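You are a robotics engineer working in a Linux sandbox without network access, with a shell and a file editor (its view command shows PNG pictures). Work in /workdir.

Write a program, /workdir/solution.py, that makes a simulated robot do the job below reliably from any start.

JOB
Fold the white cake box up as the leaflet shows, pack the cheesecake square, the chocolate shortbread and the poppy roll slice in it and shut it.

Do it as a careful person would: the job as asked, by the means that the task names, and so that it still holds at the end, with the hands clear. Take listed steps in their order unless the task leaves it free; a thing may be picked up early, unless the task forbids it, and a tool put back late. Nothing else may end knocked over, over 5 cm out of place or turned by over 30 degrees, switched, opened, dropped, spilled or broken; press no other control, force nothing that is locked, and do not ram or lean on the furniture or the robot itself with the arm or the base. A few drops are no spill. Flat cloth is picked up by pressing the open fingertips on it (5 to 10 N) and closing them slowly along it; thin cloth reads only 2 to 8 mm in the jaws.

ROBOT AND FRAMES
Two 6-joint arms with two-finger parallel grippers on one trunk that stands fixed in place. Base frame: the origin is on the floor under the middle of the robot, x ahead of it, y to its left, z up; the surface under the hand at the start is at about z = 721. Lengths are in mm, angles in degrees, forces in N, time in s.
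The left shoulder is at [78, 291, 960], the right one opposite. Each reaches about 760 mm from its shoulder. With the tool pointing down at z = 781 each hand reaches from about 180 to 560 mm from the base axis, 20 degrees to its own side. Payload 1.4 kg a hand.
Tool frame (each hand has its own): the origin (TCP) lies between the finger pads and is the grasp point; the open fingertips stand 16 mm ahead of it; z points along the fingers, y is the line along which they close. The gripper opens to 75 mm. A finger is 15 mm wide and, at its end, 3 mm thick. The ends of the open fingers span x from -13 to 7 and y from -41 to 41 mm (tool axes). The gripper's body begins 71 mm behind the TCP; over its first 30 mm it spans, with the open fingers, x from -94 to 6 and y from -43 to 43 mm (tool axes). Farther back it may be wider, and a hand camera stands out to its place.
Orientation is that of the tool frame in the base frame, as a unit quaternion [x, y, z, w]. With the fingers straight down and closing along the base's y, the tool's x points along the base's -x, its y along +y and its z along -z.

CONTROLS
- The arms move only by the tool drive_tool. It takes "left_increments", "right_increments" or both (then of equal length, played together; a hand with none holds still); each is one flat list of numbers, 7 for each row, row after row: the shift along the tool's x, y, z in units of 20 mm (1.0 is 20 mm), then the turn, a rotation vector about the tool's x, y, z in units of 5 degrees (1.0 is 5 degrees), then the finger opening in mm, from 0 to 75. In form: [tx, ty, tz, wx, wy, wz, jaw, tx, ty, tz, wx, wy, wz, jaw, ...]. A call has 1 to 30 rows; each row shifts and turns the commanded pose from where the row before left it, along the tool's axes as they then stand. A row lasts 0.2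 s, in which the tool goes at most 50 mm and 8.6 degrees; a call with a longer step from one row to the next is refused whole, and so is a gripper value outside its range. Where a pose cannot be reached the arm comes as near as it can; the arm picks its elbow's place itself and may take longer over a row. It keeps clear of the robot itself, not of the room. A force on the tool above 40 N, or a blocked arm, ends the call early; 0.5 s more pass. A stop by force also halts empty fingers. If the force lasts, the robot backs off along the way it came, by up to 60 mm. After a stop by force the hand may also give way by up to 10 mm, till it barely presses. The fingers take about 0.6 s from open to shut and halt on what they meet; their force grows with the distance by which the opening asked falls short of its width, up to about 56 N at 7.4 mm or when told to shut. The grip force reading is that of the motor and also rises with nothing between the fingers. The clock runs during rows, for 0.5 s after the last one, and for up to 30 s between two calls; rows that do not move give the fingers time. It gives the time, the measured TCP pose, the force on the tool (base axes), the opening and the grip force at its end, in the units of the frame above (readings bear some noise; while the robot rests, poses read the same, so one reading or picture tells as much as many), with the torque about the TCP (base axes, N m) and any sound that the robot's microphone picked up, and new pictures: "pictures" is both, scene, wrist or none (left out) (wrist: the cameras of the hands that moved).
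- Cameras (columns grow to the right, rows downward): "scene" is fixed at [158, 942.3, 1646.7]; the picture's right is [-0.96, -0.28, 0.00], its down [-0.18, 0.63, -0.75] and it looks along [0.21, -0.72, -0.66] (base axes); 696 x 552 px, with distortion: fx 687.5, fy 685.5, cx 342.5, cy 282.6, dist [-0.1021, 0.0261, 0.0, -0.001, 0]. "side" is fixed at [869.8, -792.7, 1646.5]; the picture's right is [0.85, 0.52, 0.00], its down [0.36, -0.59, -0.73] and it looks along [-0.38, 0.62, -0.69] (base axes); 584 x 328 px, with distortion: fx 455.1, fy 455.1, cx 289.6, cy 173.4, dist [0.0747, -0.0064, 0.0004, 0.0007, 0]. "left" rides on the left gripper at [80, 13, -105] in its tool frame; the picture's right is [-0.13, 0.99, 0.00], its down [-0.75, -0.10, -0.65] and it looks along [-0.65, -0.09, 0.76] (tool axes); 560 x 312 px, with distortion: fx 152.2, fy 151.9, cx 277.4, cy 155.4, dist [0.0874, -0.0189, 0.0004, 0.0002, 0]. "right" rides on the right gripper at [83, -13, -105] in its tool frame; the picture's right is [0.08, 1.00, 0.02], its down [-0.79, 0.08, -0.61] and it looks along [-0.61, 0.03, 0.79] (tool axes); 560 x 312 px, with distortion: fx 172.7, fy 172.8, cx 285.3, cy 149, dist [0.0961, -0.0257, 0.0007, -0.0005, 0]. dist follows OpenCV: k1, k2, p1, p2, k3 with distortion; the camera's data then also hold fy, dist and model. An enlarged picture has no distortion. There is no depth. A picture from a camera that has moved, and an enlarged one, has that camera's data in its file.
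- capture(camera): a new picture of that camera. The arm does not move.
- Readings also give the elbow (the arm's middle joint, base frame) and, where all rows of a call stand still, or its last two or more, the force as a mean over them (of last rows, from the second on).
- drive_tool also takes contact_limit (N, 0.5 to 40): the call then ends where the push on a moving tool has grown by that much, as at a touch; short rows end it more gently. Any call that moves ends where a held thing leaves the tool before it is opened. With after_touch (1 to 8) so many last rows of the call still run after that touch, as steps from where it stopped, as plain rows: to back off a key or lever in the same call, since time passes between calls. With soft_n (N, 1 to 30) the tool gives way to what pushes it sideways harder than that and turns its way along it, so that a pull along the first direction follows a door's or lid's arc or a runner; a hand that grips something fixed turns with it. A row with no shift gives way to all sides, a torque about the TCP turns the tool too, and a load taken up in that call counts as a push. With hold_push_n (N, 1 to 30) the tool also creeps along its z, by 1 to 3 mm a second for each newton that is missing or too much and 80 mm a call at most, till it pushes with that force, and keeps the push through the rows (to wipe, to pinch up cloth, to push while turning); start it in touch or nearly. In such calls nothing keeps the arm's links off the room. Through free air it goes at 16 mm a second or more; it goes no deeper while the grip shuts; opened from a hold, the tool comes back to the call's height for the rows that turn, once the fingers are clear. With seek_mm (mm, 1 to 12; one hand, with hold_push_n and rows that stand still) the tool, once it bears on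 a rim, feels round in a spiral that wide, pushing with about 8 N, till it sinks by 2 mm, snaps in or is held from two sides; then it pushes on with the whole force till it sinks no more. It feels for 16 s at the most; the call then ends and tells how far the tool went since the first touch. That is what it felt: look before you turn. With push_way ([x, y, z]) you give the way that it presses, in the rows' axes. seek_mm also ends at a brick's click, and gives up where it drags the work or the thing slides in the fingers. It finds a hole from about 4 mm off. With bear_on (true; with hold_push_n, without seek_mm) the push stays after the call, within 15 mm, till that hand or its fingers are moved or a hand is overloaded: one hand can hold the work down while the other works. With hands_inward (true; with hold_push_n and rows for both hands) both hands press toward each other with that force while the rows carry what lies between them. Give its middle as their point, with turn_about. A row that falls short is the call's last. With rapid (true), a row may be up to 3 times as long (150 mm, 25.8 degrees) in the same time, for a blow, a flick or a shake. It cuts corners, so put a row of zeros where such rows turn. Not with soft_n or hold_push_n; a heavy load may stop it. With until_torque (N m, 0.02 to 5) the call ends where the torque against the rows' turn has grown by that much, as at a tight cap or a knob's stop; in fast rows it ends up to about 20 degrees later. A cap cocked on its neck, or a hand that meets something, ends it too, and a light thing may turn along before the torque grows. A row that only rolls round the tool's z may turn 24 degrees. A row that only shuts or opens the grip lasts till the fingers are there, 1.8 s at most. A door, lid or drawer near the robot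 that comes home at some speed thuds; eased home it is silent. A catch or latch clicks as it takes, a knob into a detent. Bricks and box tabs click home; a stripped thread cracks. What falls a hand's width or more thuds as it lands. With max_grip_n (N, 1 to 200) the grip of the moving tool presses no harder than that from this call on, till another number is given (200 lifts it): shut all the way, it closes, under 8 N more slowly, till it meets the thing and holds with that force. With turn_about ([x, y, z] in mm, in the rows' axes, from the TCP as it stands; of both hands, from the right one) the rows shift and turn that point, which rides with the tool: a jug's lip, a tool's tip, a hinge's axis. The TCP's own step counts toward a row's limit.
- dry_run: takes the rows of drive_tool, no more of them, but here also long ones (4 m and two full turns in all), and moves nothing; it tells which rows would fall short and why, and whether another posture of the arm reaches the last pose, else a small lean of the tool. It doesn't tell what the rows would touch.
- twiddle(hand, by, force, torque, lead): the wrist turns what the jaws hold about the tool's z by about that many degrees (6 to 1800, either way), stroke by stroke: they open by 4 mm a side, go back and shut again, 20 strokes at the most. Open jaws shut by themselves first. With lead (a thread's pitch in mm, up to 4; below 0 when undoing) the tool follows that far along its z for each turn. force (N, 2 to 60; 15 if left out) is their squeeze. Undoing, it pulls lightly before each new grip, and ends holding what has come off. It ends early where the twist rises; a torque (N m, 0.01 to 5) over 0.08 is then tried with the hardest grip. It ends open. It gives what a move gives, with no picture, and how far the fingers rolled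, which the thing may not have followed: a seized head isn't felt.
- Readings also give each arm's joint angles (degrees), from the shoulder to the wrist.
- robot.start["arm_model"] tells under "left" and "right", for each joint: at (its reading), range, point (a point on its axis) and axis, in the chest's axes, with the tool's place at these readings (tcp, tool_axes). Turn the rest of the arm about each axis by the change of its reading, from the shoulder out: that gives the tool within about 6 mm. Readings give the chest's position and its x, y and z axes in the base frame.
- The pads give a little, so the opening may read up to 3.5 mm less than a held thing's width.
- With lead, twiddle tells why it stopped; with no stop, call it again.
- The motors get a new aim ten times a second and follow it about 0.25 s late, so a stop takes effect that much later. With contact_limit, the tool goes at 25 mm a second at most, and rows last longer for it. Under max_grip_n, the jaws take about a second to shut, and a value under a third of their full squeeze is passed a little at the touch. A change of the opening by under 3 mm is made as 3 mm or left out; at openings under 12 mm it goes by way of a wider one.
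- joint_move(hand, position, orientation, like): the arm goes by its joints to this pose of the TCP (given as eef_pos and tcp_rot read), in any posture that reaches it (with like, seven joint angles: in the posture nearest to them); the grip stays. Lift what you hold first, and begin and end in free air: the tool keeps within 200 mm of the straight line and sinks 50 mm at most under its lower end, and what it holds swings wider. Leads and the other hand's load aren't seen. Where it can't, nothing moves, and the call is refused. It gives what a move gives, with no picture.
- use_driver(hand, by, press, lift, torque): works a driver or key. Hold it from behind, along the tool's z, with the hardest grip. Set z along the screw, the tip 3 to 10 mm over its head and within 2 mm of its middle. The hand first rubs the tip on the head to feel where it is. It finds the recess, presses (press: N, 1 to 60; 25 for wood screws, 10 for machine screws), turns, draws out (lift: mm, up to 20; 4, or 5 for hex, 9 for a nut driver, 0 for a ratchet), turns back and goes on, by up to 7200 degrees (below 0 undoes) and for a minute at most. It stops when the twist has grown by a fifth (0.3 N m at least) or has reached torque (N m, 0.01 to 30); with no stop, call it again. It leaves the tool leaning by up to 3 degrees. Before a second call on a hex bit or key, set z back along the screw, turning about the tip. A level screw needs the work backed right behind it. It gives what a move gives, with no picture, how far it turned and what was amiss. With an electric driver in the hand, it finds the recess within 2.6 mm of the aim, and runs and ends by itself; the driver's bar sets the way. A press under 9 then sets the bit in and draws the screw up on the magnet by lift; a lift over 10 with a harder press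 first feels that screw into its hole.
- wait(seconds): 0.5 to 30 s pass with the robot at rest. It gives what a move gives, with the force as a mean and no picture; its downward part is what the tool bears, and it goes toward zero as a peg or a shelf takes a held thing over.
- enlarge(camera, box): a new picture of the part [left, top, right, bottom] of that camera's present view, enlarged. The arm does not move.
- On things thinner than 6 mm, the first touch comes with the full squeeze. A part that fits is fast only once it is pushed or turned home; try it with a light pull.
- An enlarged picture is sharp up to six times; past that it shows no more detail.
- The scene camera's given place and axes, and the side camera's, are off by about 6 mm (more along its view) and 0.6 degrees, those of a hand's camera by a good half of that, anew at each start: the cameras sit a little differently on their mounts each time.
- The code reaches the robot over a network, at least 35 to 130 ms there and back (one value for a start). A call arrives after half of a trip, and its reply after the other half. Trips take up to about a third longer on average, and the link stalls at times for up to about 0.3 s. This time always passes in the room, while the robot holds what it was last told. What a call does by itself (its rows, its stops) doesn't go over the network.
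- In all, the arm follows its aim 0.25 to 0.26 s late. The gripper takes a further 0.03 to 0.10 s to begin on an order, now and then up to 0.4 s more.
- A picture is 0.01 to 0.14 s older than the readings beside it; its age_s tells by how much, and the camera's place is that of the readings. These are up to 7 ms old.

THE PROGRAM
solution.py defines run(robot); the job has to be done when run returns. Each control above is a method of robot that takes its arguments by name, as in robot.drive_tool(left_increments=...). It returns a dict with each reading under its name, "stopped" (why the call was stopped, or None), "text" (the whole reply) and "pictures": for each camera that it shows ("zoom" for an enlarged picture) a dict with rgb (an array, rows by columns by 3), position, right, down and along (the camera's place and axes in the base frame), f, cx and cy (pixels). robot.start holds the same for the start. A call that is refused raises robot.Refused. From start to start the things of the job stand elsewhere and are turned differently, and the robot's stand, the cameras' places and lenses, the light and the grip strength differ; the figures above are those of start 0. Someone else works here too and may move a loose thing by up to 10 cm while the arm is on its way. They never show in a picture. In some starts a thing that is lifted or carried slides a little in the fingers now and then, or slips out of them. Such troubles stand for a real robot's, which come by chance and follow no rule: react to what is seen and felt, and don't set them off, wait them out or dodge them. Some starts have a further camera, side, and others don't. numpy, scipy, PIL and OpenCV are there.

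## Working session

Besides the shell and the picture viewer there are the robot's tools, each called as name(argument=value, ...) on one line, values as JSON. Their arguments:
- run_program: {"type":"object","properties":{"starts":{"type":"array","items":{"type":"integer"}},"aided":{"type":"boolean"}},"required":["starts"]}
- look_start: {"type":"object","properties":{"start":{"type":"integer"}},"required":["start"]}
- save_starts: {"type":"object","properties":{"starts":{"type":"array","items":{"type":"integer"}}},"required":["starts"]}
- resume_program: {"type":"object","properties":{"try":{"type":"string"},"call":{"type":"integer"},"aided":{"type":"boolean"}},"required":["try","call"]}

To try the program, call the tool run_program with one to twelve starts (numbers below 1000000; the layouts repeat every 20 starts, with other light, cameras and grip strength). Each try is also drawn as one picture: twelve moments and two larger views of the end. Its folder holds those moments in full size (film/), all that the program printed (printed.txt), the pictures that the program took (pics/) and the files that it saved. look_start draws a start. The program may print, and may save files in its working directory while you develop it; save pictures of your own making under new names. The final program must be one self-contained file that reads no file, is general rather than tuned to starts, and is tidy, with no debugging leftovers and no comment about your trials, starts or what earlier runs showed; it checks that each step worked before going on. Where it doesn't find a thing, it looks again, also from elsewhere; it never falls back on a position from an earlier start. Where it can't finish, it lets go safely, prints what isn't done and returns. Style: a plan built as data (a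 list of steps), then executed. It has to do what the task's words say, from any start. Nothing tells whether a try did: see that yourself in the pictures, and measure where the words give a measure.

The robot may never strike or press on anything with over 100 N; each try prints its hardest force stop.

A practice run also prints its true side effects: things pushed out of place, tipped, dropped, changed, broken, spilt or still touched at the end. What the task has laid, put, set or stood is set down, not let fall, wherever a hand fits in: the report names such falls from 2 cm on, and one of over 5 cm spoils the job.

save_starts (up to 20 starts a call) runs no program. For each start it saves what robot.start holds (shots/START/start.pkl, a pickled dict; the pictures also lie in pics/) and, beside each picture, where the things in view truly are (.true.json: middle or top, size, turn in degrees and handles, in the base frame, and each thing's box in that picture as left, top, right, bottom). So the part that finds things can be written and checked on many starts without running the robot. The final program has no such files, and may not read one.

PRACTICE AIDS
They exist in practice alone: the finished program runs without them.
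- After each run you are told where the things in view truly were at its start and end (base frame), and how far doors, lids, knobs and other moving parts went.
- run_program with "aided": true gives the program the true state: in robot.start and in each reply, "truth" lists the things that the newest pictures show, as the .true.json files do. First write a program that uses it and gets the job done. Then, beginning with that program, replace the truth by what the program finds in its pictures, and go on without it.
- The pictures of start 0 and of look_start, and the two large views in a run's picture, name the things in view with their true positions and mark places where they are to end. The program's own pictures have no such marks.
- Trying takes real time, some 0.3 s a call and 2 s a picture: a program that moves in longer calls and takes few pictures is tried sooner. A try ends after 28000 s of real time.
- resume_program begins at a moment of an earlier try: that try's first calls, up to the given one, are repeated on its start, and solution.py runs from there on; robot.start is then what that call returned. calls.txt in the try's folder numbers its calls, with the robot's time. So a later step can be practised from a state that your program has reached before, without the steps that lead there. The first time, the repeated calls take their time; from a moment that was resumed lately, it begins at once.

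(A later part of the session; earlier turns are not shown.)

```bash
cd /workdir && cat src/54_room.py src/56_look.py src/35_room.py; cat off.py t12.py
```

```text
# ---------------------------------------------------------------- the table and the pastries

TALL = 290.                                         # taken for the height of what can't be seen past
NEXT_TABLE = 55.                                    # and of what adjoins the table's ends
PASTRIES = {"cheesecake square": 4, "chocolate shortbread": 4, "poppy roll slice": 20}     # corners; the paler first

Pastry = namedtuple("Pastry", "foot yaw width height corners tilt", defaults=[0.])


def footprint(points):
    """The cells of the map under a cloud of points."""
    marks = np.zeros(GROUND.shape[:2], np.uint8)
    marks[cells(points)] = 1
    return cv2.morphologyEx(marks, cv2.MORPH_CLOSE, np.ones((5, 5))) > 0


def votes(views, z):
    """For each cell at some height: how many views see table, white and baked things there."""
    return sum(view.kinds(GROUND + z * Z) * 1 for view in views)


def chart_room(views, table, covered):
    """For each cell: how far it lies from the table's near edge, and how high things may stand on it.

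    Whatever stands on a cell is lower than any ray that passes over it and ends on the table,
    unless it is the flank of something tall, which may overhang."""
    blue, white, baked = votes(views, table)
    framed = sum(view.project(GROUND + table * Z)[1] * 1 for view in views)
    bare = np.uint8(blue >= np.maximum(np.clip((white + baked) / 2, 1, 3), framed / 5))
    bare = cv2.morphologyEx(bare, cv2.MORPH_OPEN, disc(2))
    patches = cv2.connectedComponents(cv2.morphologyEx(bare | covered, cv2.MORPH_CLOSE, disc(2)))[1]
    clear = patches == np.median(patches[covered])
    seen = clear & (bare > 0)
    front = GROUND[seen.argmax(0), np.arange(seen.shape[1])][seen.any(0)]
    front = front[~covered[cells(front - 16 * X)]]
    floor = (white + baked)[cells(front - 16 * X)] > 1
    pairs = np.random.default_rng(0).choice(front, (300, 2))
    origin, inward = max(((a, unit(np.cross(b - a, Z))) for a, b in pairs if b[1] > a[1]),
                         key=lambda line: (np.abs((front - line[0]) @ line[1]) < 5) @ (floor + .1))
    depth, along = (GROUND - origin) @ inward, GROUND @ np.cross(Z, inward)
    ends = np.percentile(along[seen & (np.abs(depth - 90) < 80)], (.3, 99.7))
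    beyond = np.maximum(along - ends[1], ends[0] - along)
    heights = np.full(bare.shape, TALL, np.float32)
    for height in (110, 80, 55, 35, 20, 10):
        heights[votes(views, table + height)[0] >= 2] = height
    under_arms = (from_shelf(GROUND + SHELF[0][2] * Z) < 70) & (white + baked < 4)
    heights[clear | under_arms | (depth < 12)] = 0
    heights[(beyond > -20) & (heights > NEXT_TABLE)] = NEXT_TABLE
    heights = cv2.medianBlur(cv2.morphologyEx(heights, cv2.MORPH_OPEN, disc(2)), 5)
    sideways = cv2.line(0 * disc(45), *np.int32(np.rint(45 + np.outer((45, -45), inward[:2] * (1, -1)))).tolist(), 1)
    overhung = cv2.dilate(cv2.morphologyEx(np.uint8(heights == TALL), cv2.MORPH_OPEN, disc(8)), sideways)
    heights[(overhung > 0) & (heights > 0)] = TALL
    return depth, np.where((beyond > 8) & ~covered, np.clip(beyond - 50, NEXT_TABLE, TALL), heights)


def attitude(pastry):
    return rot(Z, pastry.yaw) @ rot(X, pastry.tilt)


def upended(pastry):
    return abs(pastry.tilt) > 20


def sided(pastry):
    """Whether it matters from which side a pastry is taken."""
    return pastry.corners == 4 or upended(pastry)


def prism(pastry):
    angles = (np.arange(pastry.corners) + .5) * 360 / pastry.corners
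    ring = np.c_[cosd(angles), sind(angles), 0 * angles] * pastry.width / 2 / cosd(180 / pastry.corners)
    points = np.r_[ring - pastry.height / 2 * Z, ring + pastry.height / 2 * Z] @ attitude(pastry).T
    return pastry.foot + points - points[:, 2].min() * Z


def fit_pastry(views, box, guess, spread):
    """Fit place, turn, width, height and tilt to the outline; gives the share of it that then fits."""
    def shaped(x):
        return Pastry(guess.foot + [*x[:2], 0], *(guess[1:4] + x[2:5]), guess.corners, guess.tilt + x[5])

    x, spread = np.zeros(6), vec(*spread, 12 if upended(guess) else .01)
    for reach in (10, 7, 5, 3, 2):
        corners, rows, misses, count = prism(shaped(x)), [np.zeros((0, 6))], [[]], 0
        moves = np.stack([prism(shaped(x + step)) - corners for step in np.eye(6)], -1)
        for view in views:
            pixels, seen = view.project(corners)
            if not seen.all():
                continue
            hull = cv2.convexHull(np.float32(pixels), returnPoints=False)[:, 0]
            sides = pixels[np.roll(hull, -1)] - pixels[hull]
            lengths = np.linalg.norm(sides, axis=1)
            at = np.interp((np.arange(48) + .5) / 48 * lengths.sum(), np.r_[0, lengths.cumsum()], np.arange(len(hull) + 1))
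            side, share = at.astype(int), (at % 1)[:, None]
            mix = np.eye(len(corners))[hull[side]] * (1 - share) + np.eye(len(corners))[np.roll(hull, -1)[side]] * share
            normals = sides[side, ::-1] * [1, -1] / lengths[side, None]
            light, tone = view.profiles(mix @ pixels, normals, reach)
            tone = np.clip(tone, 1, 3.5)
            fall, rise = tone[:, :-4] - tone[:, 4:], light[:, 4:] - light[:, :-4]
            plain = (light[:, 4:] > -1.3) & ~box.hides(view.T[:3, 3], mix @ corners + 2 * Z)[:, None]
            offsets, found = best_steps(fall * (1 + np.clip(4 * rise, 0, 1)) * plain, reach, .5)
            rows.append(np.einsum("ni,nc,cij->nj", view.leverage(mix @ corners, normals), mix, moves)[found])
            misses.append(offsets[found] - .5)
            count += (found | plain[:, -1]).sum()
        J, miss, scale = np.vstack(rows), np.hstack(misses), max(1, reach / 2.5)
        weight = (scale + miss ** 2 / scale) ** -2
        x += np.linalg.solve(J.T @ (J * weight[:, None]) + np.diag(spread ** -2), J.T @ (weight * miss) - x / spread ** 2)
    return shaped(x), (np.abs(miss) < 1.2).sum() / max(count, 30)


def presence(views, box, pastry):
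    """How many views show a pastry at its place, less those that show the place empty.

    A sheen takes most of the colour out of a glaze, but leaves it darker and warmer than card."""
    points, total = pastry.foot + np.mgrid[-10:11:10, -10:11:10, 13:14].reshape(3, -1).T, 0.
    for view in views:
        samples, seen = view.read(points)
        light, tone = samples[seen & ~box.hides(view.T[:3, 3], points)].T
        baked = tone > np.where(light < -.6, 1.42, 2)
        total += (baked.sum() - (~baked & (light > -.7)).sum()) / len(points)
    return total


def find_pastries(views, box, where, names):
    """Those of some pastries that lie on certain cells of the map."""
    points = GROUND[where] + (box.T[2, 3] + 11) * Z
    blue, white, baked = sum(view.kinds(points) * (1 - box.hides(view.T[:3, 3], points)) for view in views)
    evidence = np.zeros(where.shape, np.float32)
    evidence[where] = baked > 1.5 * (blue + white)
    evidence, found = cv2.filter2D(evidence, -1, np.float32(disc(6) / disc(6).sum())), []
    lies = [(0, 20, 0), (0, 4, 0), (30, 4, 0), (60, 4, 0)]
    if len(names) == 1:
        lies += product(range(0, 360, 40), [PASTRIES[names[0]]], [75])
    while evidence.max() > (.35 if len(names) == 1 else .55) and len(found) < 12:
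        foot = GROUND.reshape(-1, 3)[cv2.blur(evidence, (3, 3)).argmax()] + box.T[2, 3] * Z
        evidence[around(foot) < 46] = 0
        near = sorted((view for view in views if view.kinds(foot[None] + 12 * Z)[2]),
                      key=lambda view: np.linalg.norm(view.T[:3, 3] - foot))[:8]
        pastry, share = max((fit_pastry(near, box, Pastry(foot, yaw, 51., 21., corners, tilt), (15, 15, 25, 3, 2))
                             for yaw, corners, tilt in lies), key=lambda f: f[1] - .08 * upended(f[0]))
        top = pastry.foot + pastry.height * Z + np.mgrid[-15:16:6, -15:16:6, :1].reshape(3, -1).T
        if share > (.65 if len(near) > 4 else .55) and where[cells(pastry.foot)]:
            found.append((share, np.median([view.read(top)[0][:, 0] for view in near]), pastry))
    distinct = []
    for _, light, pastry in sorted(found, key=lambda f: -f[0]):
        if all(np.linalg.norm(pastry.foot - other.foot) > 40 for _, other in distinct):
            distinct.append((light, pastry))
    named = {}
    for corners in set(PASTRIES.values()):
        alike = [name for name in PASTRIES if name in names and PASTRIES[name] == corners]
        shaped = [f for f in distinct if f[1].corners == corners][:len(alike)]
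        named.update(zip(alike, (pastry for _, pastry in sorted(shaped, key=lambda f: -f[0]))))
    return named


# ---------------------------------------------------------------- looking

class Eyes:
    """Keeps track of the box and of what stands round it."""

    def __init__(self, rig):
        self.rig, self.box, self.heights, self.pastries = rig, None, None, {}
        self.views, self.haunts = [], {}            # where the box was last seen from, and each pastry found
        self.palettes, self.scene = {}, None        # what the survey tells about the cameras

    def snap(self, camera):
        picture = self.rig.robot.capture(camera=camera)["pictures"][camera]
        view = View(picture, self.rig.room, self.rig.arms.get(camera), self.palettes.get(camera))
        if camera == "scene" and self.scene is not None:
            view.T = view.given = self.scene
        return view

    def aboard(self, name):
        """Whether a pastry lies on the card."""
        return name in self.pastries and self.box.hides(self.pastries[name].foot + 12 * Z, self.pastries[name].foot[None] - 5 * Z)[0]

    def believe(self, box):
        for name in filter(self.aboard, PASTRIES):
            pastry, shift = self.pastries[name], box.T @ inv(self.box.T)
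            self.pastries[name] = pastry._replace(foot=apply(shift, pastry.foot), yaw=pastry.yaw + heading(shift[:3, 0]))
        self.box, self.rig.clutter = box, cKDTree(box.cloud())

    def overview(self):
        """Pictures of the whole table from both hands."""
        rig, views = self.rig, []
        for hand in sorted(HANDS, key=lambda h: rig.arms[h].side * rig.arms[h].goal[1, 3]):
            arm = rig.arms[hand]
            rig.park(rig.other(hand))
            rig.travel(hand, placed([290, 70 * arm.side, rig.room.table + 215], downward(180, 8)), 75)
            views.append(self.snap(hand))
            rig.park(hand)
            views.append(self.snap(hand))
        return views

    def over_box(self):
        """Pictures of what the box's walls hide from afar."""
        rig = self.rig
        for hand, arm in rig.arms.items():
            rig.park(rig.other(hand))
            for ahead, pitch in product((130, 90, 50, 10), (0, -15, -30)):
                spot = self.box.at("base", 0, -90, 135) + [ahead, 110 * arm.side, 0]
                T = placed(spot, downward(heading(arm.foot - spot), pitch))
                q, spare = arm.ik(T)
                if spare > 8 and rig.gaps(hand, q, 75).min() > 22 and rig.route(hand, T) is not None:
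                    rig.travel(hand, T, 75)
                    yield self.snap(hand)
                    break
        yield self.snap("scene")

    def chart(self, views, blank):
        """Map the table and find the pastries in pictures that all show the flat blank at one place."""
        shares = [support([view], blank)[0] for view in views if len(view.match(blank, 2).points) > 60]
        if len(shares) < 4 or sorted(shares)[1] < .35:
            raise Failure("the flat blank is not seen lying still")
        self.pastries, self.haunts = {}, {}
        self.believe(blank)
        table = blank.T[2, 3] - CARD / 2
        depth, self.heights = chart_room(views, table, footprint(blank.cloud()))
        self.rig.room = Room(table, depth)
        self.seek(views, PASTRIES)

    def seek(self, views, names):
        """Search the table for some pastries; once found, they are not sought where other things stood."""
        room = self.rig.room
        where = (room.depth > 0) & (around(370 * X) < 560) & (cv2.erode(np.float32(self.heights), disc(5)) < TALL)
        if set(names) <= set(self.haunts):
            where &= np.any([self.heights < 2, *(around(self.haunts[name]) < 125 for name in names)], 0)
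        for name in set(self.pastries) - set(names):
            where &= around(self.pastries[name].foot) > 42
        bulky = cv2.dilate(cv2.erode(np.uint8(self.heights > 55), disc(6)), disc(9))
        for name, pastry in find_pastries(views, self.box, where, names).items():
            note("found", name, pastry.foot)
            self.pastries[name], self.haunts[name] = pastry, pastry.foot
            self.heights = np.minimum(self.heights, np.where(around(pastry.foot) < np.where(bulky, 46, 100), 1, TALL))
        self.furnish()

    def furnish(self, but=None):
        """Tell the arms what stands on the table."""
        heights, room = np.float32(self.heights), self.rig.room
        for pastry in (self.pastries[name] for name in self.pastries if name != but and not self.aboard(name)):
            outline = cv2.convexHull(np.int32(np.transpose(cells(prism(pastry))[::-1])))
            heights = cv2.fillPoly(heights.copy(), [outline], np.ptp(prism(pastry)[:, 2]) + 6)
        self.rig.room = Room(room.table, room.depth, heights)

    def stances(self, view, count):
        """Postures from which pictures of the blank tell most about the errors of a view's arm."""
        rig, arm, random = self.rig, view.arm, np.random.default_rng(1)
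        probe, choices = copy(view), []
        outline = apply(self.box.T, EDGES.point[EDGES.cut])
        for _ in range(3000):
            tip = self.box.at("base", *random.uniform([-140, -350, 65], [140, 200, 170]))
            T = placed(tip, turn(random.uniform(-.65, .65, 3) * [1, 1, 0]) @ downward(random.uniform(0, 360)))
            q, spare = arm.ik(T)
            if spare < 12 or len(choices) >= 12 * count:
                continue
            probe.posture, probe.T = (q, 0., FREE), T @ probe.mount
            pixels, seen = probe.project(outline)
            if np.mean(seen & (pixels[:, 1] < probe.c[1] + 10)) > .4 and (rig.gaps(arm.name, q, 75) > (45, 25, 45)).all():
                sway = probe.sway()
                sway = np.r_[sway[:3] - skew(tip) @ sway[3:], 300 * sway[3:]]
                choices.append((T, q, np.c_[sway, np.eye(6)[:, :3], np.r_[np.cross(Z, tip), 300 * Z] / 57]))
        doubt, chosen = np.diag(np.r_[Arm.SPREAD, 5, 5, 5, .5] ** 2), []
        for _ in range(min(count, len(choices))):
            gains = [np.linalg.det(np.eye(6) + J @ doubt @ J.T) for _, _, J in choices]
            chosen.append(choices.pop(int(np.argmax(gains))))
            J = chosen[-1][2]
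            doubt = np.linalg.inv(np.linalg.inv(doubt) + J.T @ J)
        while chosen:
            yield chosen.pop(int(np.argmin([np.abs(q - arm.q).sum() for _, q, _ in chosen])))[0]

    def survey(self):
        """Find the flat blank, and learn the errors of arms and cameras from its known outline."""
        rig, arms = self.rig, list(self.rig.arms.values())
        first = {camera: self.snap(camera) for camera in rig.robot.start["pictures"]}
        views = [*first.values(), *self.overview()]
        self.chart(views, find_blank(views, arms, rig.room.table))
        for hand in HANDS:
            for T in self.stances(first[hand], 10):
                if rig.route(hand, T) is not None:
                    rig.travel(hand, T)
                    views.append(self.snap(hand))
            rig.park(hand)
        for view in (view for view in views if not view.arm):
            view.given = self.box.T @ inv(search([view], self.box, [0], 60).T) @ view.T
        self.chart(views, fit(views, self.box, {}, (12, 8, 5, 3, 2, 2), arms)[0])
        self.scene = first["scene"].T
        self.palettes = {"scene": first["scene"].palette, **{
            arm.name: np.median([view.palette for view in views if view.arm is arm], 0) for arm in arms}}

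    def watch_box(self, expected=None, elsewhere=False):
        """See how the box lies and is folded; gives the views."""
        views = self.overview() if elsewhere else [self.snap(hand) for hand in HANDS]
        views.append(self.snap("scene"))
        box = track(views, self.box, expected or {})
        share, count = support(views, box)
        note("share", share * 100, count)
        if share < .38 or count < 40:
            raise Failure("the box is not to be made out")
        self.believe(box)
        self.views = views
        return views

    def makes_out(self, name):
        """Whether one of the last views plainly shows a panel where it is taken to be."""
        return any(share > .65 and count > 15 for view in self.views for share, count in [support([view], self.box, [name])])

    def look(self, expected=None, elsewhere=False):
        """Watch the box, and follow the pastries that have left their places."""
        views = self.watch_box(expected, elsewhere)
        gone = [name for name in PASTRIES if name not in self.pastries or presence(views, self.box, self.pastries[name]) < -.5]
        if gone:
            note("gone", gone)
            self.seek(views, gone)
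        return views

    def sees(self, name):
        """Look for a pastry, from elsewhere if need be; tells whether it is found."""
        def shown(views):
            return name in self.pastries and presence(views, self.box, self.pastries[name]) > .4

        views = []
        for source in (self.look, self.over_box, partial(self.look, elsewhere=True)):
            views = [view for view in views if view.arm] + list(source())
            if not shown(views):
                self.seek(views, [name])
            if shown(views):
                return True
        return False

    def locate(self, name):
        """A pastry where it is seen or, if it is hidden, where a close look is to be taken for it."""
        if not self.sees(name) and name not in self.pastries:
            raise Failure(f"the {name} is not to be seen")
        return self.pastries[name]

    def inspect(self, hand, name):
        """A pastry as a hand sees it from close by; a small shift is put down to that one view in part."""
        known, view = self.pastries[name], self.snap(hand)
        guesses = [known._replace(foot=known.foot + [x, y, 0], yaw=known.yaw + yaw)
                   for x, y, yaw in product((0, -20, 20), (0, -20, 20), (0, -25, 25) if sided(known) else (0,))]
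        pastry, share = max((fit_pastry([view], self.box, guess, (10, 10, 12 if sided(known) else .01, 2, 1.5)) for guess in guesses),
                            key=lambda f: f[1] - np.linalg.norm(f[0].foot - known.foot) / 300)
        note("inspect", share * 100, pastry.foot - known.foot, pastry.yaw - known.yaw, pastry.width)
        if share < .4 or presence([view], self.box, pastry) < -.3:
            del self.pastries[name]
            raise Failure(f"the {name} has moved")
        shift = pastry.foot - known.foot
        self.pastries[name] = pastry._replace(foot=known.foot + shift * np.clip(np.linalg.norm(shift) / 16, .45, 1))
        return self.pastries[name]


# ---------------------------------------------------------------- the room

CELL = 4.                                           # millimetres to a cell of the table's map
GROUND = np.stack(np.meshgrid(np.arange(0, 860, CELL), np.arange(-700, 760, CELL), [0.], indexing="ij"), -1)[:, :, 0]
LEVELS = np.arange(0, 400, 8.)
SHELF = vec(-200, -440, 795), vec(168, 440, 925)    # what the arms must leave to the robot's body
CHEST = 112.                                        # how far ahead the hands must stay at any height


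def cells(points):
    """The map's indices under some points."""
    index = np.clip(np.rint((points - GROUND[0, 0])[..., :2] / CELL), 0, np.array(GROUND.shape[:2]) - 1)
    return tuple(np.moveaxis(index.astype(int), -1, 0))


def disc(radius):
    return cv2.getStructuringElement(cv2.MORPH_ELLIPSE, (2 * int(radius) + 1,) * 2)


def around(point):
    """Each cell's distance from a point."""
    return np.linalg.norm((GROUND - point)[..., :2], axis=-1)


def from_shelf(points):
    return np.linalg.norm(points - np.clip(points, *SHELF), axis=-1)


def from_body(arm, q, jaw):
    """An arm's distance from the robot's body as the robot reckons it, by its readings; q may be a stack."""
    p, r = arm.balls(q - np.radians(arm.errors[:6]), jaw)
    hand = FINGERS + len(HAND_BALLS)
    return np.minimum((from_shelf(p) - r)[..., :-UPPER_ARM].min(-1), (p[..., 0] - r - CHEST)[..., :hand].min(-1))


class Room:
    """The table's height, each cell's distance from its near edge, and what stands on it."""

    def __init__(self, table, depth=GROUND[..., 0], heights=None):
        self.table, self.depth = table, depth
        self.distances = np.full((1, 1, 1), 99.) if heights is None else distance_transform_edt(
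            LEVELS >= heights[..., None], (CELL, CELL, LEVELS[1]))

    def from_things(self, points):
        index = (points - GROUND[0, 0] - self.table * Z) / (CELL, CELL, LEVELS[1])
        return map_coordinates(self.distances, np.moveaxis(index, -1, 0), order=1, mode="nearest")


import glob,pickle,sys
def note(*a): pass
exec(''.join(open(f).read() for f in sorted(glob.glob('/workdir/src/*.py'))))
np.set_printoptions(precision=1,suppress=True,linewidth=200)
def start(n): return pickle.load(open(f'/workdir/shots/{n}/start.pkl','rb'))
import json,time
def things(n): return {t['name']:t for f in glob.glob(f'/workdir/shots/{n}/pics/*true.json') for t in json.load(open(f))['things']}
def draw(v,box,reach=3,k=2):
    I=cv2.resize(v.rgb,None,fx=k,fy=k,interpolation=cv2.INTER_CUBIC); m=v.match(box,reach)
    for p,n,o,f,r in zip(v.project(m.points)[0],m.normals,m.offsets,m.found,m.rim):
        cv2.circle(I,tuple(np.int32(np.rint((p+.5)*k-.5))),1,((0,255,0) if r else (0,0,255)) if f and abs(o)<1.3 else (255,0,0),-1)
    return I
def sheet(T,c):
    T=T+[T[0]*0]*(-len(T)%c); cv2.imwrite('/workdir/pics/m.png',np.vstack([np.hstack(T[i:i+c]) for i in range(0,len(T),c)])[...,::-1])
def xyw(b): return np.r_[b.T[:3,3],heading(b.T[:3,0])]
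class D: pass
def load(path,cal=True,upto=None):
    d=D(); d.__dict__.update(pickle.load(open(path+'/d.pkl','rb'))); d.arms={h:Arm(d.start,h) for h in HANDS}; d.raw=d.views
    if cal:
        for h in HANDS: d.arms[h].errors=d.errors[h]
    d.depth=[np.float32(pickle.loads(zlib.decompress(c))['depth']) for c in list(getattr(d,'cks',{}).values())[-1:]]
    def view(i,palette=None):
        p,table,a,T,f,n=d.raw[i]; p=dict(p); p['rgb']=cv2.imdecode(p['rgb'],1); arm=None
        if a: arm=d.arms[a[0]]; arm.q,arm.way,arm.push=a[1:]
        v=View(p,Room(table,*d.depth[:n>20]),arm,palette); v.true=Box(T,f); v.n=n; return v
    d.view=view; d.views=[view(i) for i in range(len(d.raw))[:upto]]
    return d
import zlib
def restore(n,ck=None):
    ck=pickle.loads(zlib.decompress(ck or open(f'/workdir/ck/{n}','rb').read()))
    class R: pass
    R.start=dict(start(n),pictures={}); rig=Rig(R); eyes=Eyes(rig)
    for h,x in rig.arms.items(): x.__dict__.update(ck['arms'][h])
    rig.room=Room(ck['table'],np.float32(ck['depth'])); eyes.heights=ck['heights']; eyes.believe(Box(*ck['box'])); eyes.pastries={k:Pastry(*p) for k,p in ck['pastries'].items()}; eyes.furnish()
    return rig,eyes
def topview(rig,eyes,k=2):
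    H=(rig.room.distances==0).sum(2)*8.; I=np.zeros(H.shape+(3,),np.uint8); I[:]=(90,130,220); I[rig.room.depth<0]=60; I[footprint(eyes.box.cloud())]+=30
    I[H>0]=np.c_[np.full((H>0).sum(),255),np.clip(255-H[H>0]*2.2,0,255),0*H[H>0]]
    return I
def flip(I,k=2): return cv2.resize(I[::-1,::-1],None,fx=k,fy=k,interpolation=0)
from off import *
d=load('runs/071_start187',False,0); arms=list(d.arms.values())
print([(r[5],r[2] and r[2][0]) for r in d.raw])
k=4+sum(r[5]<=4 for r in d.raw[:4] if r[5]<=4); S=[d.view(i) for i in range(k)]
b=find_blank(S,arms,721.); print(xyw(b),xyw(S[0].true),[(round(support([v],b)[0],2),len(v.match(b,2).points)) for v in S]); print([np.round(np.array(v.palette)*100) for v in S]); print([a.errors for a in arms])
sheet([cv2.resize(draw(v,b,2,1),(560,312)) for v in S],3)
```

```bash
cd /workdir && cat src/58_hands.py src/65_pack.py src/70_plan.py
```

```text
# ---------------------------------------------------------------- handling the box

HEEL = -6.                                          # tool x of the fingertip's blunt corner
SCANT, AMPLE, PLENTY = 3., 8., 12.                  # merits: degrees or millimetres to spare
HANDY = vec(370, 0, 0), vec(0, -130, 0)             # the handiest place, and the box's point for it

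# A way to do something; the hand comes in by the first pose. Its merit counts only up to a ceiling,
# and it may meet only the first few poses of the other hand.
Option = namedtuple("Option", "hand poses jaw detail ceiling meets", defaults=[PLENTY, None])


class Handler:
    """Chooses hands and postures, holds the box and moves it to where the work can be done."""

    def __init__(self, rig, eyes):
        self.rig, self.eyes = rig, eyes

    @property
    def box(self):
        return self.eyes.box

    def ranked(self, options, shift, least):
        """The options that can be carried out after a shift as (merit, option, balls), the best first."""
        room, found = self.rig.room, []
        for hand, arm in self.rig.arms.items():
            own = [(i, option) for i, option in enumerate(options) if option.hand == hand]
            if not own:
                continue
            size = max(len(option.poses) for _, option in own)
            q, spare = arm.ik(shift @ np.array([np.resize(option.poses, (size, 4, 4)) for _, option in own]))
            reached = np.flatnonzero(spare.min(1) > least)
            p, r = arm.balls(q[reached], own[0][1].jaw)
            over = p[..., 2] - r - room.table
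            over[..., :FINGERS] = np.where(over < 4, room.depth[cells(p)], PLENTY)[..., :FINGERS]
            free = np.minimum(np.minimum(over, 5 + (room.from_things(p) - r) / 2).min((1, 2)),
                              from_body(arm, q[reached], own[0][1].jaw).min(1))
            for k, merit, centres in zip(reached, np.minimum(free, spare[reached].min(1)), p):
                rank, option = own[k]
                blame = self.rig.shunned.count((hand, option.detail))
                found.append((min(merit, option.ceiling) - 2 * blame - 1e-4 * rank, option, (centres, r)))
        return sorted((f for f in found if f[0] > least), key=by_merit, reverse=True)

    def choose(self, lists, swept, origin, T, least):
        """The best merit with the box at T, and an option of each list for it.

        One hand does the first list's part and the other hand all the rest. The card sweeps some points."""
        rankings, best = [], (least, None)
        leeway = from_shelf(apply(T @ inv(origin), swept)).min(initial=PLENTY)
        for options in lists:
            rankings.append(leeway > least and self.ranked(options, T @ inv(origin), least))
            if not rankings[-1]:
                return best
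        for merit, lead, (centres, r) in rankings[0][:25]:
            merit, chosen = min(merit, leeway), [lead]
            for ranking in rankings[1:]:
                partner = best[0], None
                for worth, option, others in ranking:
                    if min(merit, worth) <= partner[0]:
                        break
                    if option.hand != lead.hand:
                        worth = min(merit, worth, 5 + (gap((centres[:option.meets], r), others) - ARM_GAP) / 2)
                        partner = max(partner, (worth, option), key=by_merit)
                merit = partner[0]
                chosen.append(partner[1])
            best = max(best, (merit, chosen), key=by_merit)
        return best

    def plan_view(self):
        """The points of the box in its own frame, with the lid also laid back."""
        return apply(inv(self.box.T), np.r_[self.box.cloud(), self.box.folded({"back wall": 0}).cloud()])

    def places(self):
        """Some free places for the box, the handiest first."""
        room, here, shape = self.rig.room, self.box.T, self.plan_view()
        inside = cv2.erode(np.uint8(footprint(apply(here, shape))), disc(2))
        rim = shape[inside[cells(apply(here, shape))] == 0][::2]
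        steps = self.rig.random.normal(size=(4000, 3)) * np.linspace(.1, 1.3, 4000)[:, None]
        yaw = heading(here[:3, 0])
        turns = spin(Z, np.radians(yaw - wrap(yaw, 180) + 14 * steps[:, 2]))
        spots = HANDY[0] + steps * (45, 75, 0) + here[2, 3] * Z - turns @ HANDY[1]
        points = rim @ np.swapaxes(turns, 1, 2) + spots[:, None]
        leeway = room.from_things(points).min(1)
        free = ((from_shelf(points) > 5) & ((points[..., 0] > 135) | (room.depth[cells(points)] > 0))).all(1)
        free = np.flatnonzero(free & (leeway > 5) & (room.depth[cells(spots)] > 80) & (room.depth[cells(points.mean(1))] > 60))
        free = free[np.argsort((np.linalg.norm(steps, axis=1) - np.minimum(leeway, 25) / 30)[free])]
        return [pose(spots[k], turns[k]) for k in free[np.unique(np.int32(np.linspace(0, .99, 150) ** 2 * len(free)))[:len(free)]]]

    def path_to(self, place):
        """A path along the table on which the box pushes nothing, or None."""
        here, shape = self.box.T, self.plan_view()

        def touching(T):
            return (self.rig.room.from_things(apply(T, shape)) < 2).sum()

        for bow in (0, 20, 40):
            path = [pose(-bow * np.sin(np.pi * s) * X) @ blend(here, place, s) for s in np.linspace(0, 1, 8)[1:]]
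            if max(map(touching, path)) <= touching(here):
                return path

    def better(self, rate, least):
        """A move of the box to a place where rate(place, least) finds more room, or None."""
        move = None
        for enough in AMPLE + vec(3, 0, -1, -1, -2, -2, -3, -3):
            if move and least > enough or not move and least > enough + 1.5:
                break
            for place in self.places():
                worth, way = rate(place, least)
                path = way and self.path_to(place)
                mover = path and self.mover(path)
                if mover:
                    move, least = mover, worth
                    if worth > max(enough, AMPLE):
                        break
        note("better", least)
        return move

    def arrange(self, rate, moves=3):
        """Move the box till there is ample room for some work; gives what is chosen for it."""
        for moves_left in range(moves, -1, -1):
            merit, choice = rate(self.box.T, SCANT)
            move = merit < AMPLE and moves_left and self.better(rate, merit + 1.5 * bool(choice))
            if not move:
                break
            move()
            note("move", merit, xyw(self.box)[[0, 1, 3]].round())
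            self.eyes.look()
        if not choice:
            raise Crowded("there is no room for it")
        note("merit", merit)
        return choice

    def approach(self, chosen, origin):
        """Bring the hands to their first poses and look; gives the options for where the box then is."""
        rig, before = self.rig, self.box.T
        rig.chosen = [(option.hand, option.detail) for option in chosen]
        if len(chosen) == 1:
            rig.park(rig.other(chosen[0].hand))
        for hand, poses, jaw, *_ in chosen[1::-1]:
            rig.travel(hand, before @ inv(origin) @ poses[0], jaw)
        self.eyes.look()
        if (apart(before, self.box.T) > vec(15, 5)).any():
            raise Failure("the box has moved")
        return [option._replace(poses=self.box.T @ inv(origin) @ np.array(option.poses)) for option in chosen]

    def prepare(self, *lists, shapes=()):
        """Get box and hands ready for an option of each list, with room for the box to take some shapes."""
        origin, swept = self.box.T, np.vstack([np.zeros((0, 3)), *(shape.cloud() for shape in shapes)])
        chosen = self.arrange(partial(self.choose, [list(options) for options in lists], swept, origin))
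        note("chosen", [(o.hand, o.detail) for o in chosen])
        return self.approach(chosen, origin)

    def standing(self, box, but=()):
        """The points of the card that are off the table."""
        cloud = box.cloud([name for name in NAMES if name not in but])
        return np.r_[cloud[cloud[:, 2] > self.rig.room.table + 12], np.zeros((1, 3))]

    def clear(self, options, margin, but=()):
        """The options that bring the hand in clear of the panels that stand up; the clearer the better."""
        standing = cKDTree(self.standing(self.box, but))
        for option in options:
            p, r = hand_balls(np.array(option.poses[:3]), option.jaw)
            spare = (standing.query(p, distance_upper_bound=70)[0] - r).min() - margin
            if spare > 0:
                yield option._replace(ceiling=min(option.ceiling, AMPLE - 1 + spare / 2.5))

    def holds(self, spots, jaw=50, height=75, but=()):
        """Ways to press the open fingertips on one of some flat spots of the box."""
        return self.clear((Option(hand, [raised(T, height), T], jaw, (spot, azimuth, pitch))
                           for spot, hand, pitch, azimuth in product(spots, HANDS, (-15, 0, -30, -45, 15), range(0, 360, 20))
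                           for T in [self.box.T @ placed([*spot, CARD / 2], downward(azimuth, pitch),
                                                         (HEEL * np.sign(pitch), 0, 16))]), 8, but)

    def hold(self, option, force=12.):
        hand, (_, T, *_), *_ = option
        self.rig.move(hand, raised(T, 12), raised(T, 4), raised(T, -2))
        self.rig.move(hand, T, push=wrench(T, (TIP, -force * Z)))

    def let_go(self, option):
        T = self.rig.arms[option.hand].goal
        self.rig.move(option.hand, T)
        self.rig.move(option.hand, raised(T, 8), raised(T, 75))

    def edge_frame(self, name, along, way, pitch):
        """A frame (x outward, z up) on a crease that lies on the table, and a tool's turn across it.

        Along is the place on the panel's straight edge, from -1 to 1."""
        panel = PANELS[name]
        out = np.cross(Z, panel.axis)
        a, b = (p for p in panel.outline if (p - panel.hinge) @ out > width_of(name) - .1)
        spot = (a + b) / 2 + along * (b - a) / 2 - width_of(name) * out
        return self.box.T @ pose(spot, rot(Z, heading(out))), downward(90 * way, pitch)

    def handles(self, names, leans, lift, places=(0, .55, -.55)):
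        """Ways to take a standing wall from above, lift the box by it and lean it as given."""
        options = []
        for name, pitch, along, hand, way in product(names, (0, -15, 15, -30, -42), places, HANDS, (1, -1)):
            H, R = self.edge_frame(name, along, way, pitch)
            out = WALL * cosd(min(90, self.box.folds[name] + leans[0])) / 2
            frames = [H @ pose(np.zeros(3), rot(Y, lean)) for lean in leans]
            held = [F @ placed([0, 0, 18], R) for F in frames]
            coming = [frames[0] @ placed([out, 0, z], R) for z in (73, 18)]
            options.append(Option(hand, [*coming, *held, raised(held[0], lift)], 44, (name, pitch, along, way)))
        return self.clear(options, 0)

    def seize(self, option):
        hand, (_, first, T, *_), jaw, *_ = option
        self.rig.move(hand, first, step=14)
        self.rig.play({hand: [Way(blend(first, T, s), jaw * (1 - s)) for s in (.3, .6, 1, 1, 1)]})

    def release(self, option):
        hand, (above, first, *_), jaw, *_ = option
        T = self.rig.arms[hand].goal
        self.rig.move(hand, T)
        self.rig.play({hand: [Way(blend(T, first, s), jaw * s) for s in (.3, .6, 1, 1)]})
        self.rig.move(hand, above)

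    def mover(self, path):
        """A way to get the box along a path: by a wall if one stands, else under the fingertips."""
        walls = [name for name in ("front wall", "near side", "far side") if self.box.folds[name] > 80]
        if walls:
            options = self.handles(walls, [0], 3)
        else:
            options = self.holds([(0, y) for y in (-50, 0, -115, 50, -200)], 75)
        shifts = [T @ inv(self.box.T) for T in path[::-3]]
        found = self.ranked([o._replace(poses=[*o.poses, *(shift @ T for shift in shifts for T in o.poses)])
                             for o in options], np.eye(4), SCANT)
        return found and partial(self.carry if walls else self.slide, found[0][1], path)

    def slide(self, planned, path):
        option, = self.approach([planned], self.box.T)
        track = [T @ inv(self.box.T) @ option.poses[1] for T in path]
        self.hold(option, 7)
        self.rig.move(option.hand, *track, step=10, swing=2,
                      push=wrench(track[-1], (TIP, 2.5 * unit((track[-1] - track[-2])[:3, 3]) - 7 * Z)))
        self.eyes.believe(self.box.moved(path[-1]))
        self.let_go(option)

    def carry(self, planned, path):
        option, = self.approach([planned], self.box.T)
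        track = [T @ inv(self.box.T) @ option.poses for T in path]
        self.seize(option)
        self.rig.move(option.hand, *(poses[3] for poses in (option.poses, *track)), track[-1][2], step=10, swing=2)
        self.eyes.believe(self.box.moved(path[-1]))
        self.release(option._replace(poses=track[-1]))


# ---------------------------------------------------------------- packing

SOFT_GRIP = 4.                                      # newtons that leave no dent
SQUASH = 7.                                         # and the most that the jaws may close on a pastry
BITE = vec(-2, 0, 8)                                # the tool's point in the middle of a pastry
LENS = vec(82, 0, -105)                             # about where a hand's camera sits
CARRY = 88.                                         # the lift that clears the walls
BENCH = vec(330, -130, 0), vec(330, 260, 2000)      # the line along which the box is worked on
ASIDE = 200.                                        # how far from it a pastry is out of the way
SPOTS = (35, -35), (-35, -35), (0, 31), (35, 33), (-35, 33), (0, -35), (35, 0), (-35, 0)


def spacing(spots, taken):
    """How far some spots of the base lie from each other and from those that are taken, up to enough."""
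    return min([58, *(np.abs(np.subtract(a, b)).max() for i, a in enumerate(spots) for b in (*spots[:i], *taken))])


def off_bench(points):
    return np.linalg.norm(points - np.clip(points, *BENCH), axis=-1)


def astride_pastry(foot, azimuth, pitch):
    """The tool round a pastry, with the fingertips just clear of what it lies on."""
    T = placed(foot, downward(azimuth, -pitch), BITE)
    return raised(T, foot[2] + 3 - apply(T, [[6, 0, 16], [-6, 0, 16]])[:, 2].min())


class Packer(Handler):
    """Sets the pastries into the box."""

    def __init__(self, rig, eyes):
        super().__init__(rig, eyes)
        self.fallen = set()                         # pastries that were picked up and not set down

    def spot_of(self, name):
        return apply(inv(self.box.T), self.eyes.pastries[name].foot)[:2]

    def vacancies(self, inside):
        """The best spots for the other pastries while some lie in the box, and their spacing."""
        taken = [self.spot_of(name) for name in inside]
        return max(((spacing(spots, taken), spots) for spots in combinations(SPOTS, len(PASTRIES) - len(inside))), key=by_merit)

    def inside(self):
        return [name for name in self.eyes.pastries if np.abs(self.spot_of(name)).max() < 60]

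    def packed(self, name):
        """Whether a pastry was set in the box and, with those that go in before it, leaves room for the rest."""
        earlier = list(PASTRIES)[:list(PASTRIES).index(name) + 1]
        return (name in set(self.inside()) - self.fallen and not upended(self.eyes.pastries[name])
                and self.vacancies(set(earlier) & set(self.inside()))[0] > 52)

    def picks(self, name):
        """The ways to pick a pastry up, ranked."""
        eyes, pastry = self.eyes, self.eyes.pastries[name]
        lift, jaw = (CARRY, min(75, pastry.width + 15)) if eyes.aboard(name) else (45, 75)
        foot, pitches, step = pastry.foot, (*range(0, 40, 4), *range(40, 56, 2)), 360 // pastry.corners
        if upended(pastry):
            foot, pitches, step = prism(pastry).mean(0) - 9 * Z, (*range(-40, 0, 4), *pitches), 180
        eyes.furnish(but=name)
        picks = self.ranked([Option(hand, [raised(T, lift), T], jaw, (pitch, azimuth))
                             for pitch in pitches for azimuth in range(90, 450, step)
                             for T in [astride_pastry(foot, pastry.yaw + azimuth, pitch)] for hand in HANDS], np.eye(4), 0)
        eyes.furnish()
        return [(min(merit, self.elbow_room(apply(pick.poses[1], [[0, -jaw / 2, 8], [0, jaw / 2, 8]]), name) - 8), pick, balls)
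                for merit, pick, balls in picks]

    def elbow_room(self, fingers, name):
        """How far the fingers that take a pastry stay from the others in the box."""
        others = [self.eyes.pastries[other] for other in self.inside() if other != name]
        return min((np.abs((fingers - other.foot) @ rot(Z, other.yaw)).max(1).min() - other.width / 2 for other in others),
                   default=np.inf)

    def beside(self, picks, T):
        """Merit and option of each pick while the box stands at T, where it may be in the way or block the view."""
        box = self.box.moved(T)
        walls = cKDTree(self.standing(box))
        for merit, pick, (p, r) in picks:
            hidden, = box.hides(apply(pick.poses[0], LENS), apply(pick.poses[1], [BITE]) - 8 * Z)
            room = (walls.query(p, distance_upper_bound=80)[0] - r).min()
            yield min(merit + 8, room + 3, 5 if hidden else 15) - pick.detail[0] / 50, pick

    def top_side(self, pastry):
        """The way that a pastry's top faces; one that has tipped off a rim has its underside toward it."""
        axis, card = attitude(pastry)[:, 2], self.standing(self.box)
        away = pastry.foot - card[cKDTree(card).query(pastry.foot)[1]]
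        return -axis if upended(pastry) and axis[:2] @ away[:2] < 0 else axis

    def pair(self, top, picks, puts, origin, T, least):
        """The best merit with the box at T, and a way to pick up and one to put down that leave a pastry's top up."""
        def rated(merit, A, B):
            upright = top @ A[:3, :3] @ B[2, :3]
            slant = np.degrees(np.arccos(min(1, abs(upright))))
            merit -= max(slant / 12, slant / 2 - 18) + max(0, -3 * A[:3, 1] @ B[:3, 1])
            return merit if upright > 0 else min(merit, SCANT + merit / 20)

        puts = self.ranked(puts, T @ inv(origin), SCANT)
        return max([(least, None)] + [
            (rated(min(merit, worth + 8), pick.poses[0], put.poses[0]), [pick, put])
            for merit, pick in self.beside(picks, T) if merit > least
            for worth, put, _ in puts if put.hand == pick.hand], key=by_merit)

    def pack(self, name):
        """Set a pastry down on a free spot of the base, with the box moved to suit."""
        eyes, pastry = self.eyes, self.eyes.locate(name)
        origin, others = self.box.T, set(self.inside()) - {name}
        spot = self.vacancies(others)[1][0]
        closing = max((90, 0), key=lambda angle: min(
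            min(110 - np.abs(finger).max(), spacing([finger], [self.spot_of(other) for other in others]))
            for finger in spot + 36 * np.outer((1, -1), (cosd(angle), sind(angle)))))
        puts = self.clear((Option(hand, [raised(T, CARRY), raised(T, 25), T], pastry.width + 11, (pitch, azimuth))
                           for pitch in range(-32 * upended(pastry), 41, 4)
                           for azimuth in heading(origin[:3, 0]) + closing + vec(90, -90)
                           for T in [astride_pastry(self.box.at("base", *spot, CARD / 2), azimuth, pitch)]
                           for hand in HANDS), 2)
        try:
            pick, put = self.arrange(partial(self.pair, self.top_side(pastry), self.picks(name), list(puts), origin),
                                     0 if eyes.aboard(name) else 3)
        except Crowded:
            self.fallen.discard(name)
            raise
        note("pack", pick.hand, pick.detail, put.detail[0], spot, closing)
        self.approach([pick], self.box.T)
        self.transfer(name, pick, self.box.T @ inv(origin) @ put.poses[-1], self.box.at("base", *spot, CARD / 2),
                      lambda: self.box.T)

    def on_card(self):
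        """The pastries that lie on a panel other than the base, if only in part."""
        return [name for name, pastry in self.eyes.pastries.items()
                if self.rig.clutter.query(pastry.foot)[0] < pastry.width / 2 - 4 and name not in self.inside()]

    def put_aside(self):
        """Take the pastry that is most in the way of the folding to a free spot farther off."""
        eyes, room = self.eyes, self.rig.room
        loose = self.on_card() or [name for name, pastry in eyes.pastries.items()
                                   if not eyes.aboard(name) and off_bench(pastry.foot) < ASIDE]
        if not loose:
            return
        name = min(loose, key=lambda name: off_bench(eyes.pastries[name].foot))
        foot, spots = eyes.locate(name).foot, GROUND[::5, ::5].reshape(-1, 3) + (room.table + 1) * Z
        spots = spots[(off_bench(spots) > ASIDE + 15) & (room.depth[cells(spots)] > 60) & (spots[:, 0] > 240)
                      & (room.from_things(spots) > 55) & (self.rig.clutter.query(spots)[0] > 60)]
        options = []
        for spot, (merit, pick) in product(sorted(spots, key=lambda spot: np.linalg.norm(spot - foot))[:80],
                                           sorted(self.beside(self.picks(name), self.box.T), key=by_merit)[:-13:-1]):
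            shoulder = self.rig.arms[pick.hand].foot
            down = pose(spot, rot(Z, heading(spot - shoulder) - heading(foot - shoulder))) @ pose(-foot) @ pick.poses[1]
            way = [raised(blend(pick.poses[1], down, s), CARRY) for s in np.linspace(0, 1, 5)]
            options += [pick._replace(poses=[*pick.poses, *way, down], detail=tuple(spot))] * int(merit > SCANT)
        for _, option, _ in self.ranked(options, np.eye(4), 0)[:1]:
            note("aside", name, option.hand, np.array(option.detail))
            self.approach([option], self.box.T)
            self.transfer(name, option, option.poses[-1], vec(*option.detail), lambda: np.eye(4))

    def transfer(self, name, pick, down, foot, place):
        """Take a pastry gently from where the hand now sees it, and let go of it at a pose.

        That pose moves with what the pastry is set on, whose own pose place() gives."""
        rig, eyes, hand, arm = self.rig, self.eyes, pick.hand, self.rig.arms[pick.hand]
        planned, seen = pick.poses[1], eyes.inspect(hand, name)
        centre = apply(planned, BITE)
        askew = wrap(seen.yaw - heading(planned[:3, 1]), 90) if sided(seen) else 0
        if np.linalg.norm((seen.foot - centre)[:2]) > 14 or abs(askew) > 14:
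            raise Failure(f"the {name} has moved")
        T = pose((seen.foot - centre) * [1, 1, 0]) @ about(centre, rot(Z, askew)) @ planned
        lifted = max((raised(blend(T, down, s), CARRY) for s in np.arange(0, .4, .06)), key=lambda U: min(arm.spare([U]), 5))
        way_up, before = [raised(T, 15), raised(T, 42), lifted], place()

        def squeeze():
            rig.play({hand: [Way(arm.goal, 0)] * 8}, slips=0, max_grip_n=SOFT_GRIP)
            rig.jaws(hand, max(0, np.clip(seen.width - SQUASH, arm.width - SQUASH + 2, arm.width - 1)))

        def holding():
            if arm.grip < 1.2:
                squeeze()
            return abs(arm.width - seen.width) < 15

        def bring(*poses, **pace):
            if not holding():
                raise Failure(f"the {name} is not in the fingers")
            rig.play({hand: rig.line(hand, *poses, **pace)}, slips=0)

        for goal in (raised(T, 28), T):
            rig.move(hand, goal, step=10)
            rig.settle(hand)
        squeeze()
        self.fallen.add(name)
        try:
            bring(*way_up, raised(down, CARRY), step=18, swing=4)
            eyes.watch_box()
            if (apart(before, place()) > vec(20, 6)).any():
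                raise Failure("the box has moved")
            down, foot = place() @ inv(before) @ down, apply(place() @ inv(before), foot)
            bring(raised(down, CARRY), step=8)
            rig.settle(hand, 2.5)
            bring(raised(down, 12), down, step=8)
        except Failure:
            if holding():
                bring(raised(arm.goal, lifted[2, 3] - arm.goal[2, 3]), *way_up[::-1], T, step=14, swing=4)
            raise
        self.fallen.discard(name)
        eyes.pastries[name] = seen._replace(foot=foot, yaw=heading(down[:3, 1]), tilt=0.)
        eyes.furnish()
        rig.jaws(hand, seen.width + 11, max_grip_n=200)
        rig.move(hand, raised(down, 25), raised(down, CARRY))
        if not eyes.sees(name):
            del eyes.pastries[name]
            raise Failure(f"the {name} is not where it was set down")


# ---------------------------------------------------------------- the plan

MISHAPS = Failure, ValueError, LookupError          # the latter two: pictures in which nothing can be fitted

# A step acts till it is done; where there is no test, the act checks itself. It may make some folds.
Step = namedtuple("Step", "title act done folds tries", defaults=[None, None, 4])


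def make_plan(rig, eyes):
    """The job as a list of stages, each a list of steps that build on each other."""
    folder, packer = Folder(rig, eyes), Packer(rig, eyes)

    def bent(name, least):
        return lambda: eyes.box.folds[name] >= least

    def stood(name, angle):
        return [Step(f"prise the {name} off the table", partial(folder.prise, name), bent(name, 24), {name: 30}, 15),
                Step(f"stand the {name} up", partial(folder.stand, name, angle), bent(name, 56), {name: 65}, 6)]

    def squared(name, force, angle):
        def done():
            return name in folder.creased and eyes.box.folds[name] >= rest_after(angle) - 5

        return [*stood(name, 127),
                Step(f"crease the {name} square", partial(folder.overfold, name, force, angle), done, {name: 85}, 6)]

    def ears(end):
        return [Step(f"turn the {name} in", partial(folder.ear, name), bent(name, 83), {name: 80})
                for name in (f"far {end} ear", f"near {end} ear")]

    cleared = Step("take the pastries off the card", packer.put_aside, lambda: not packer.on_card(), None, 6)
    return [[Step("find the blank", eyes.survey)],
            [cleared, *squared("far side", 14, 150)],
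            squared("near side", 14, 150),
            [*ears("front"), Step("roll the front wall over the ears", folder.front, bent("inner wall", 80), CURLED)],
            ears("back"),
            [cleared, Step("raise the back wall and the lid", folder.raise_back, None, {"back wall": 40, "lid": 10}, 5)],
            [*squared("far wing", 22, 160), *squared("near wing", 22, 160), *stood("flap", 122),
             *(Step(f"pack the {name}", partial(packer.pack, name), partial(packer.packed, name), None, 10) for name in PASTRIES)],
            [Step("shut the lid", folder.shut, folder.is_shut, {"back wall": 25, "lid": 25, "flap": 70}, 6)]]


def recover(step, failure, rig, eyes):
    """After a mishap: make room if it was lacking, let go, and take stock, from elsewhere if need be."""
    if isinstance(failure, Crowded):
        with suppress(Failure):
            Packer(rig, eyes).put_aside()
    else:
        rig.shunned += rig.chosen
    rig.retreat()
    if eyes.palettes:
        try:
            eyes.look(step.folds)
        except MISHAPS:
            eyes.look(step.folds, elsewhere=True)


def carry_out(stage, rig, eyes):
    """Work at the first step that is not done till all are; one that takes long is tried in other postures."""
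    tried, passed, rig.shunned = [], [], []
    while step := next((s for s in stage if not (s.done() if s.done else s in passed)), None):
        if tried.count(step) == step.tries:
            raise Failure(f"{step.tries} tries to {step.title} have failed")
        tried.append(step)
        if tried.count(step) > step.tries / 4:
            rig.shunned += rig.chosen
        note("STEP", step.title)
        try:
            eyes.look(step.act())
            passed.append(step)
        except MISHAPS as failure:
            print(f"Trouble on trying to {step.title}: {failure}")
            recover(step, failure, rig, eyes)


def run(robot):
    rig = Rig(robot)
    eyes = Eyes(rig)
    plan = make_plan(rig, eyes)
    try:
        while plan:
            carry_out(plan[0], rig, eyes)
            plan.pop(0)
        print("The box is folded, packed and shut.")
    except MISHAPS as failure:
        left = [step.title for stage in plan for step in stage if not (eyes.box and step.done and step.done())]
        print(f"Stopped, since {failure}. Not done: " + "; ".join(dict.fromkeys(left)))
    for hand in HANDS:
        with suppress(Failure):
            rig.park(hand)
```

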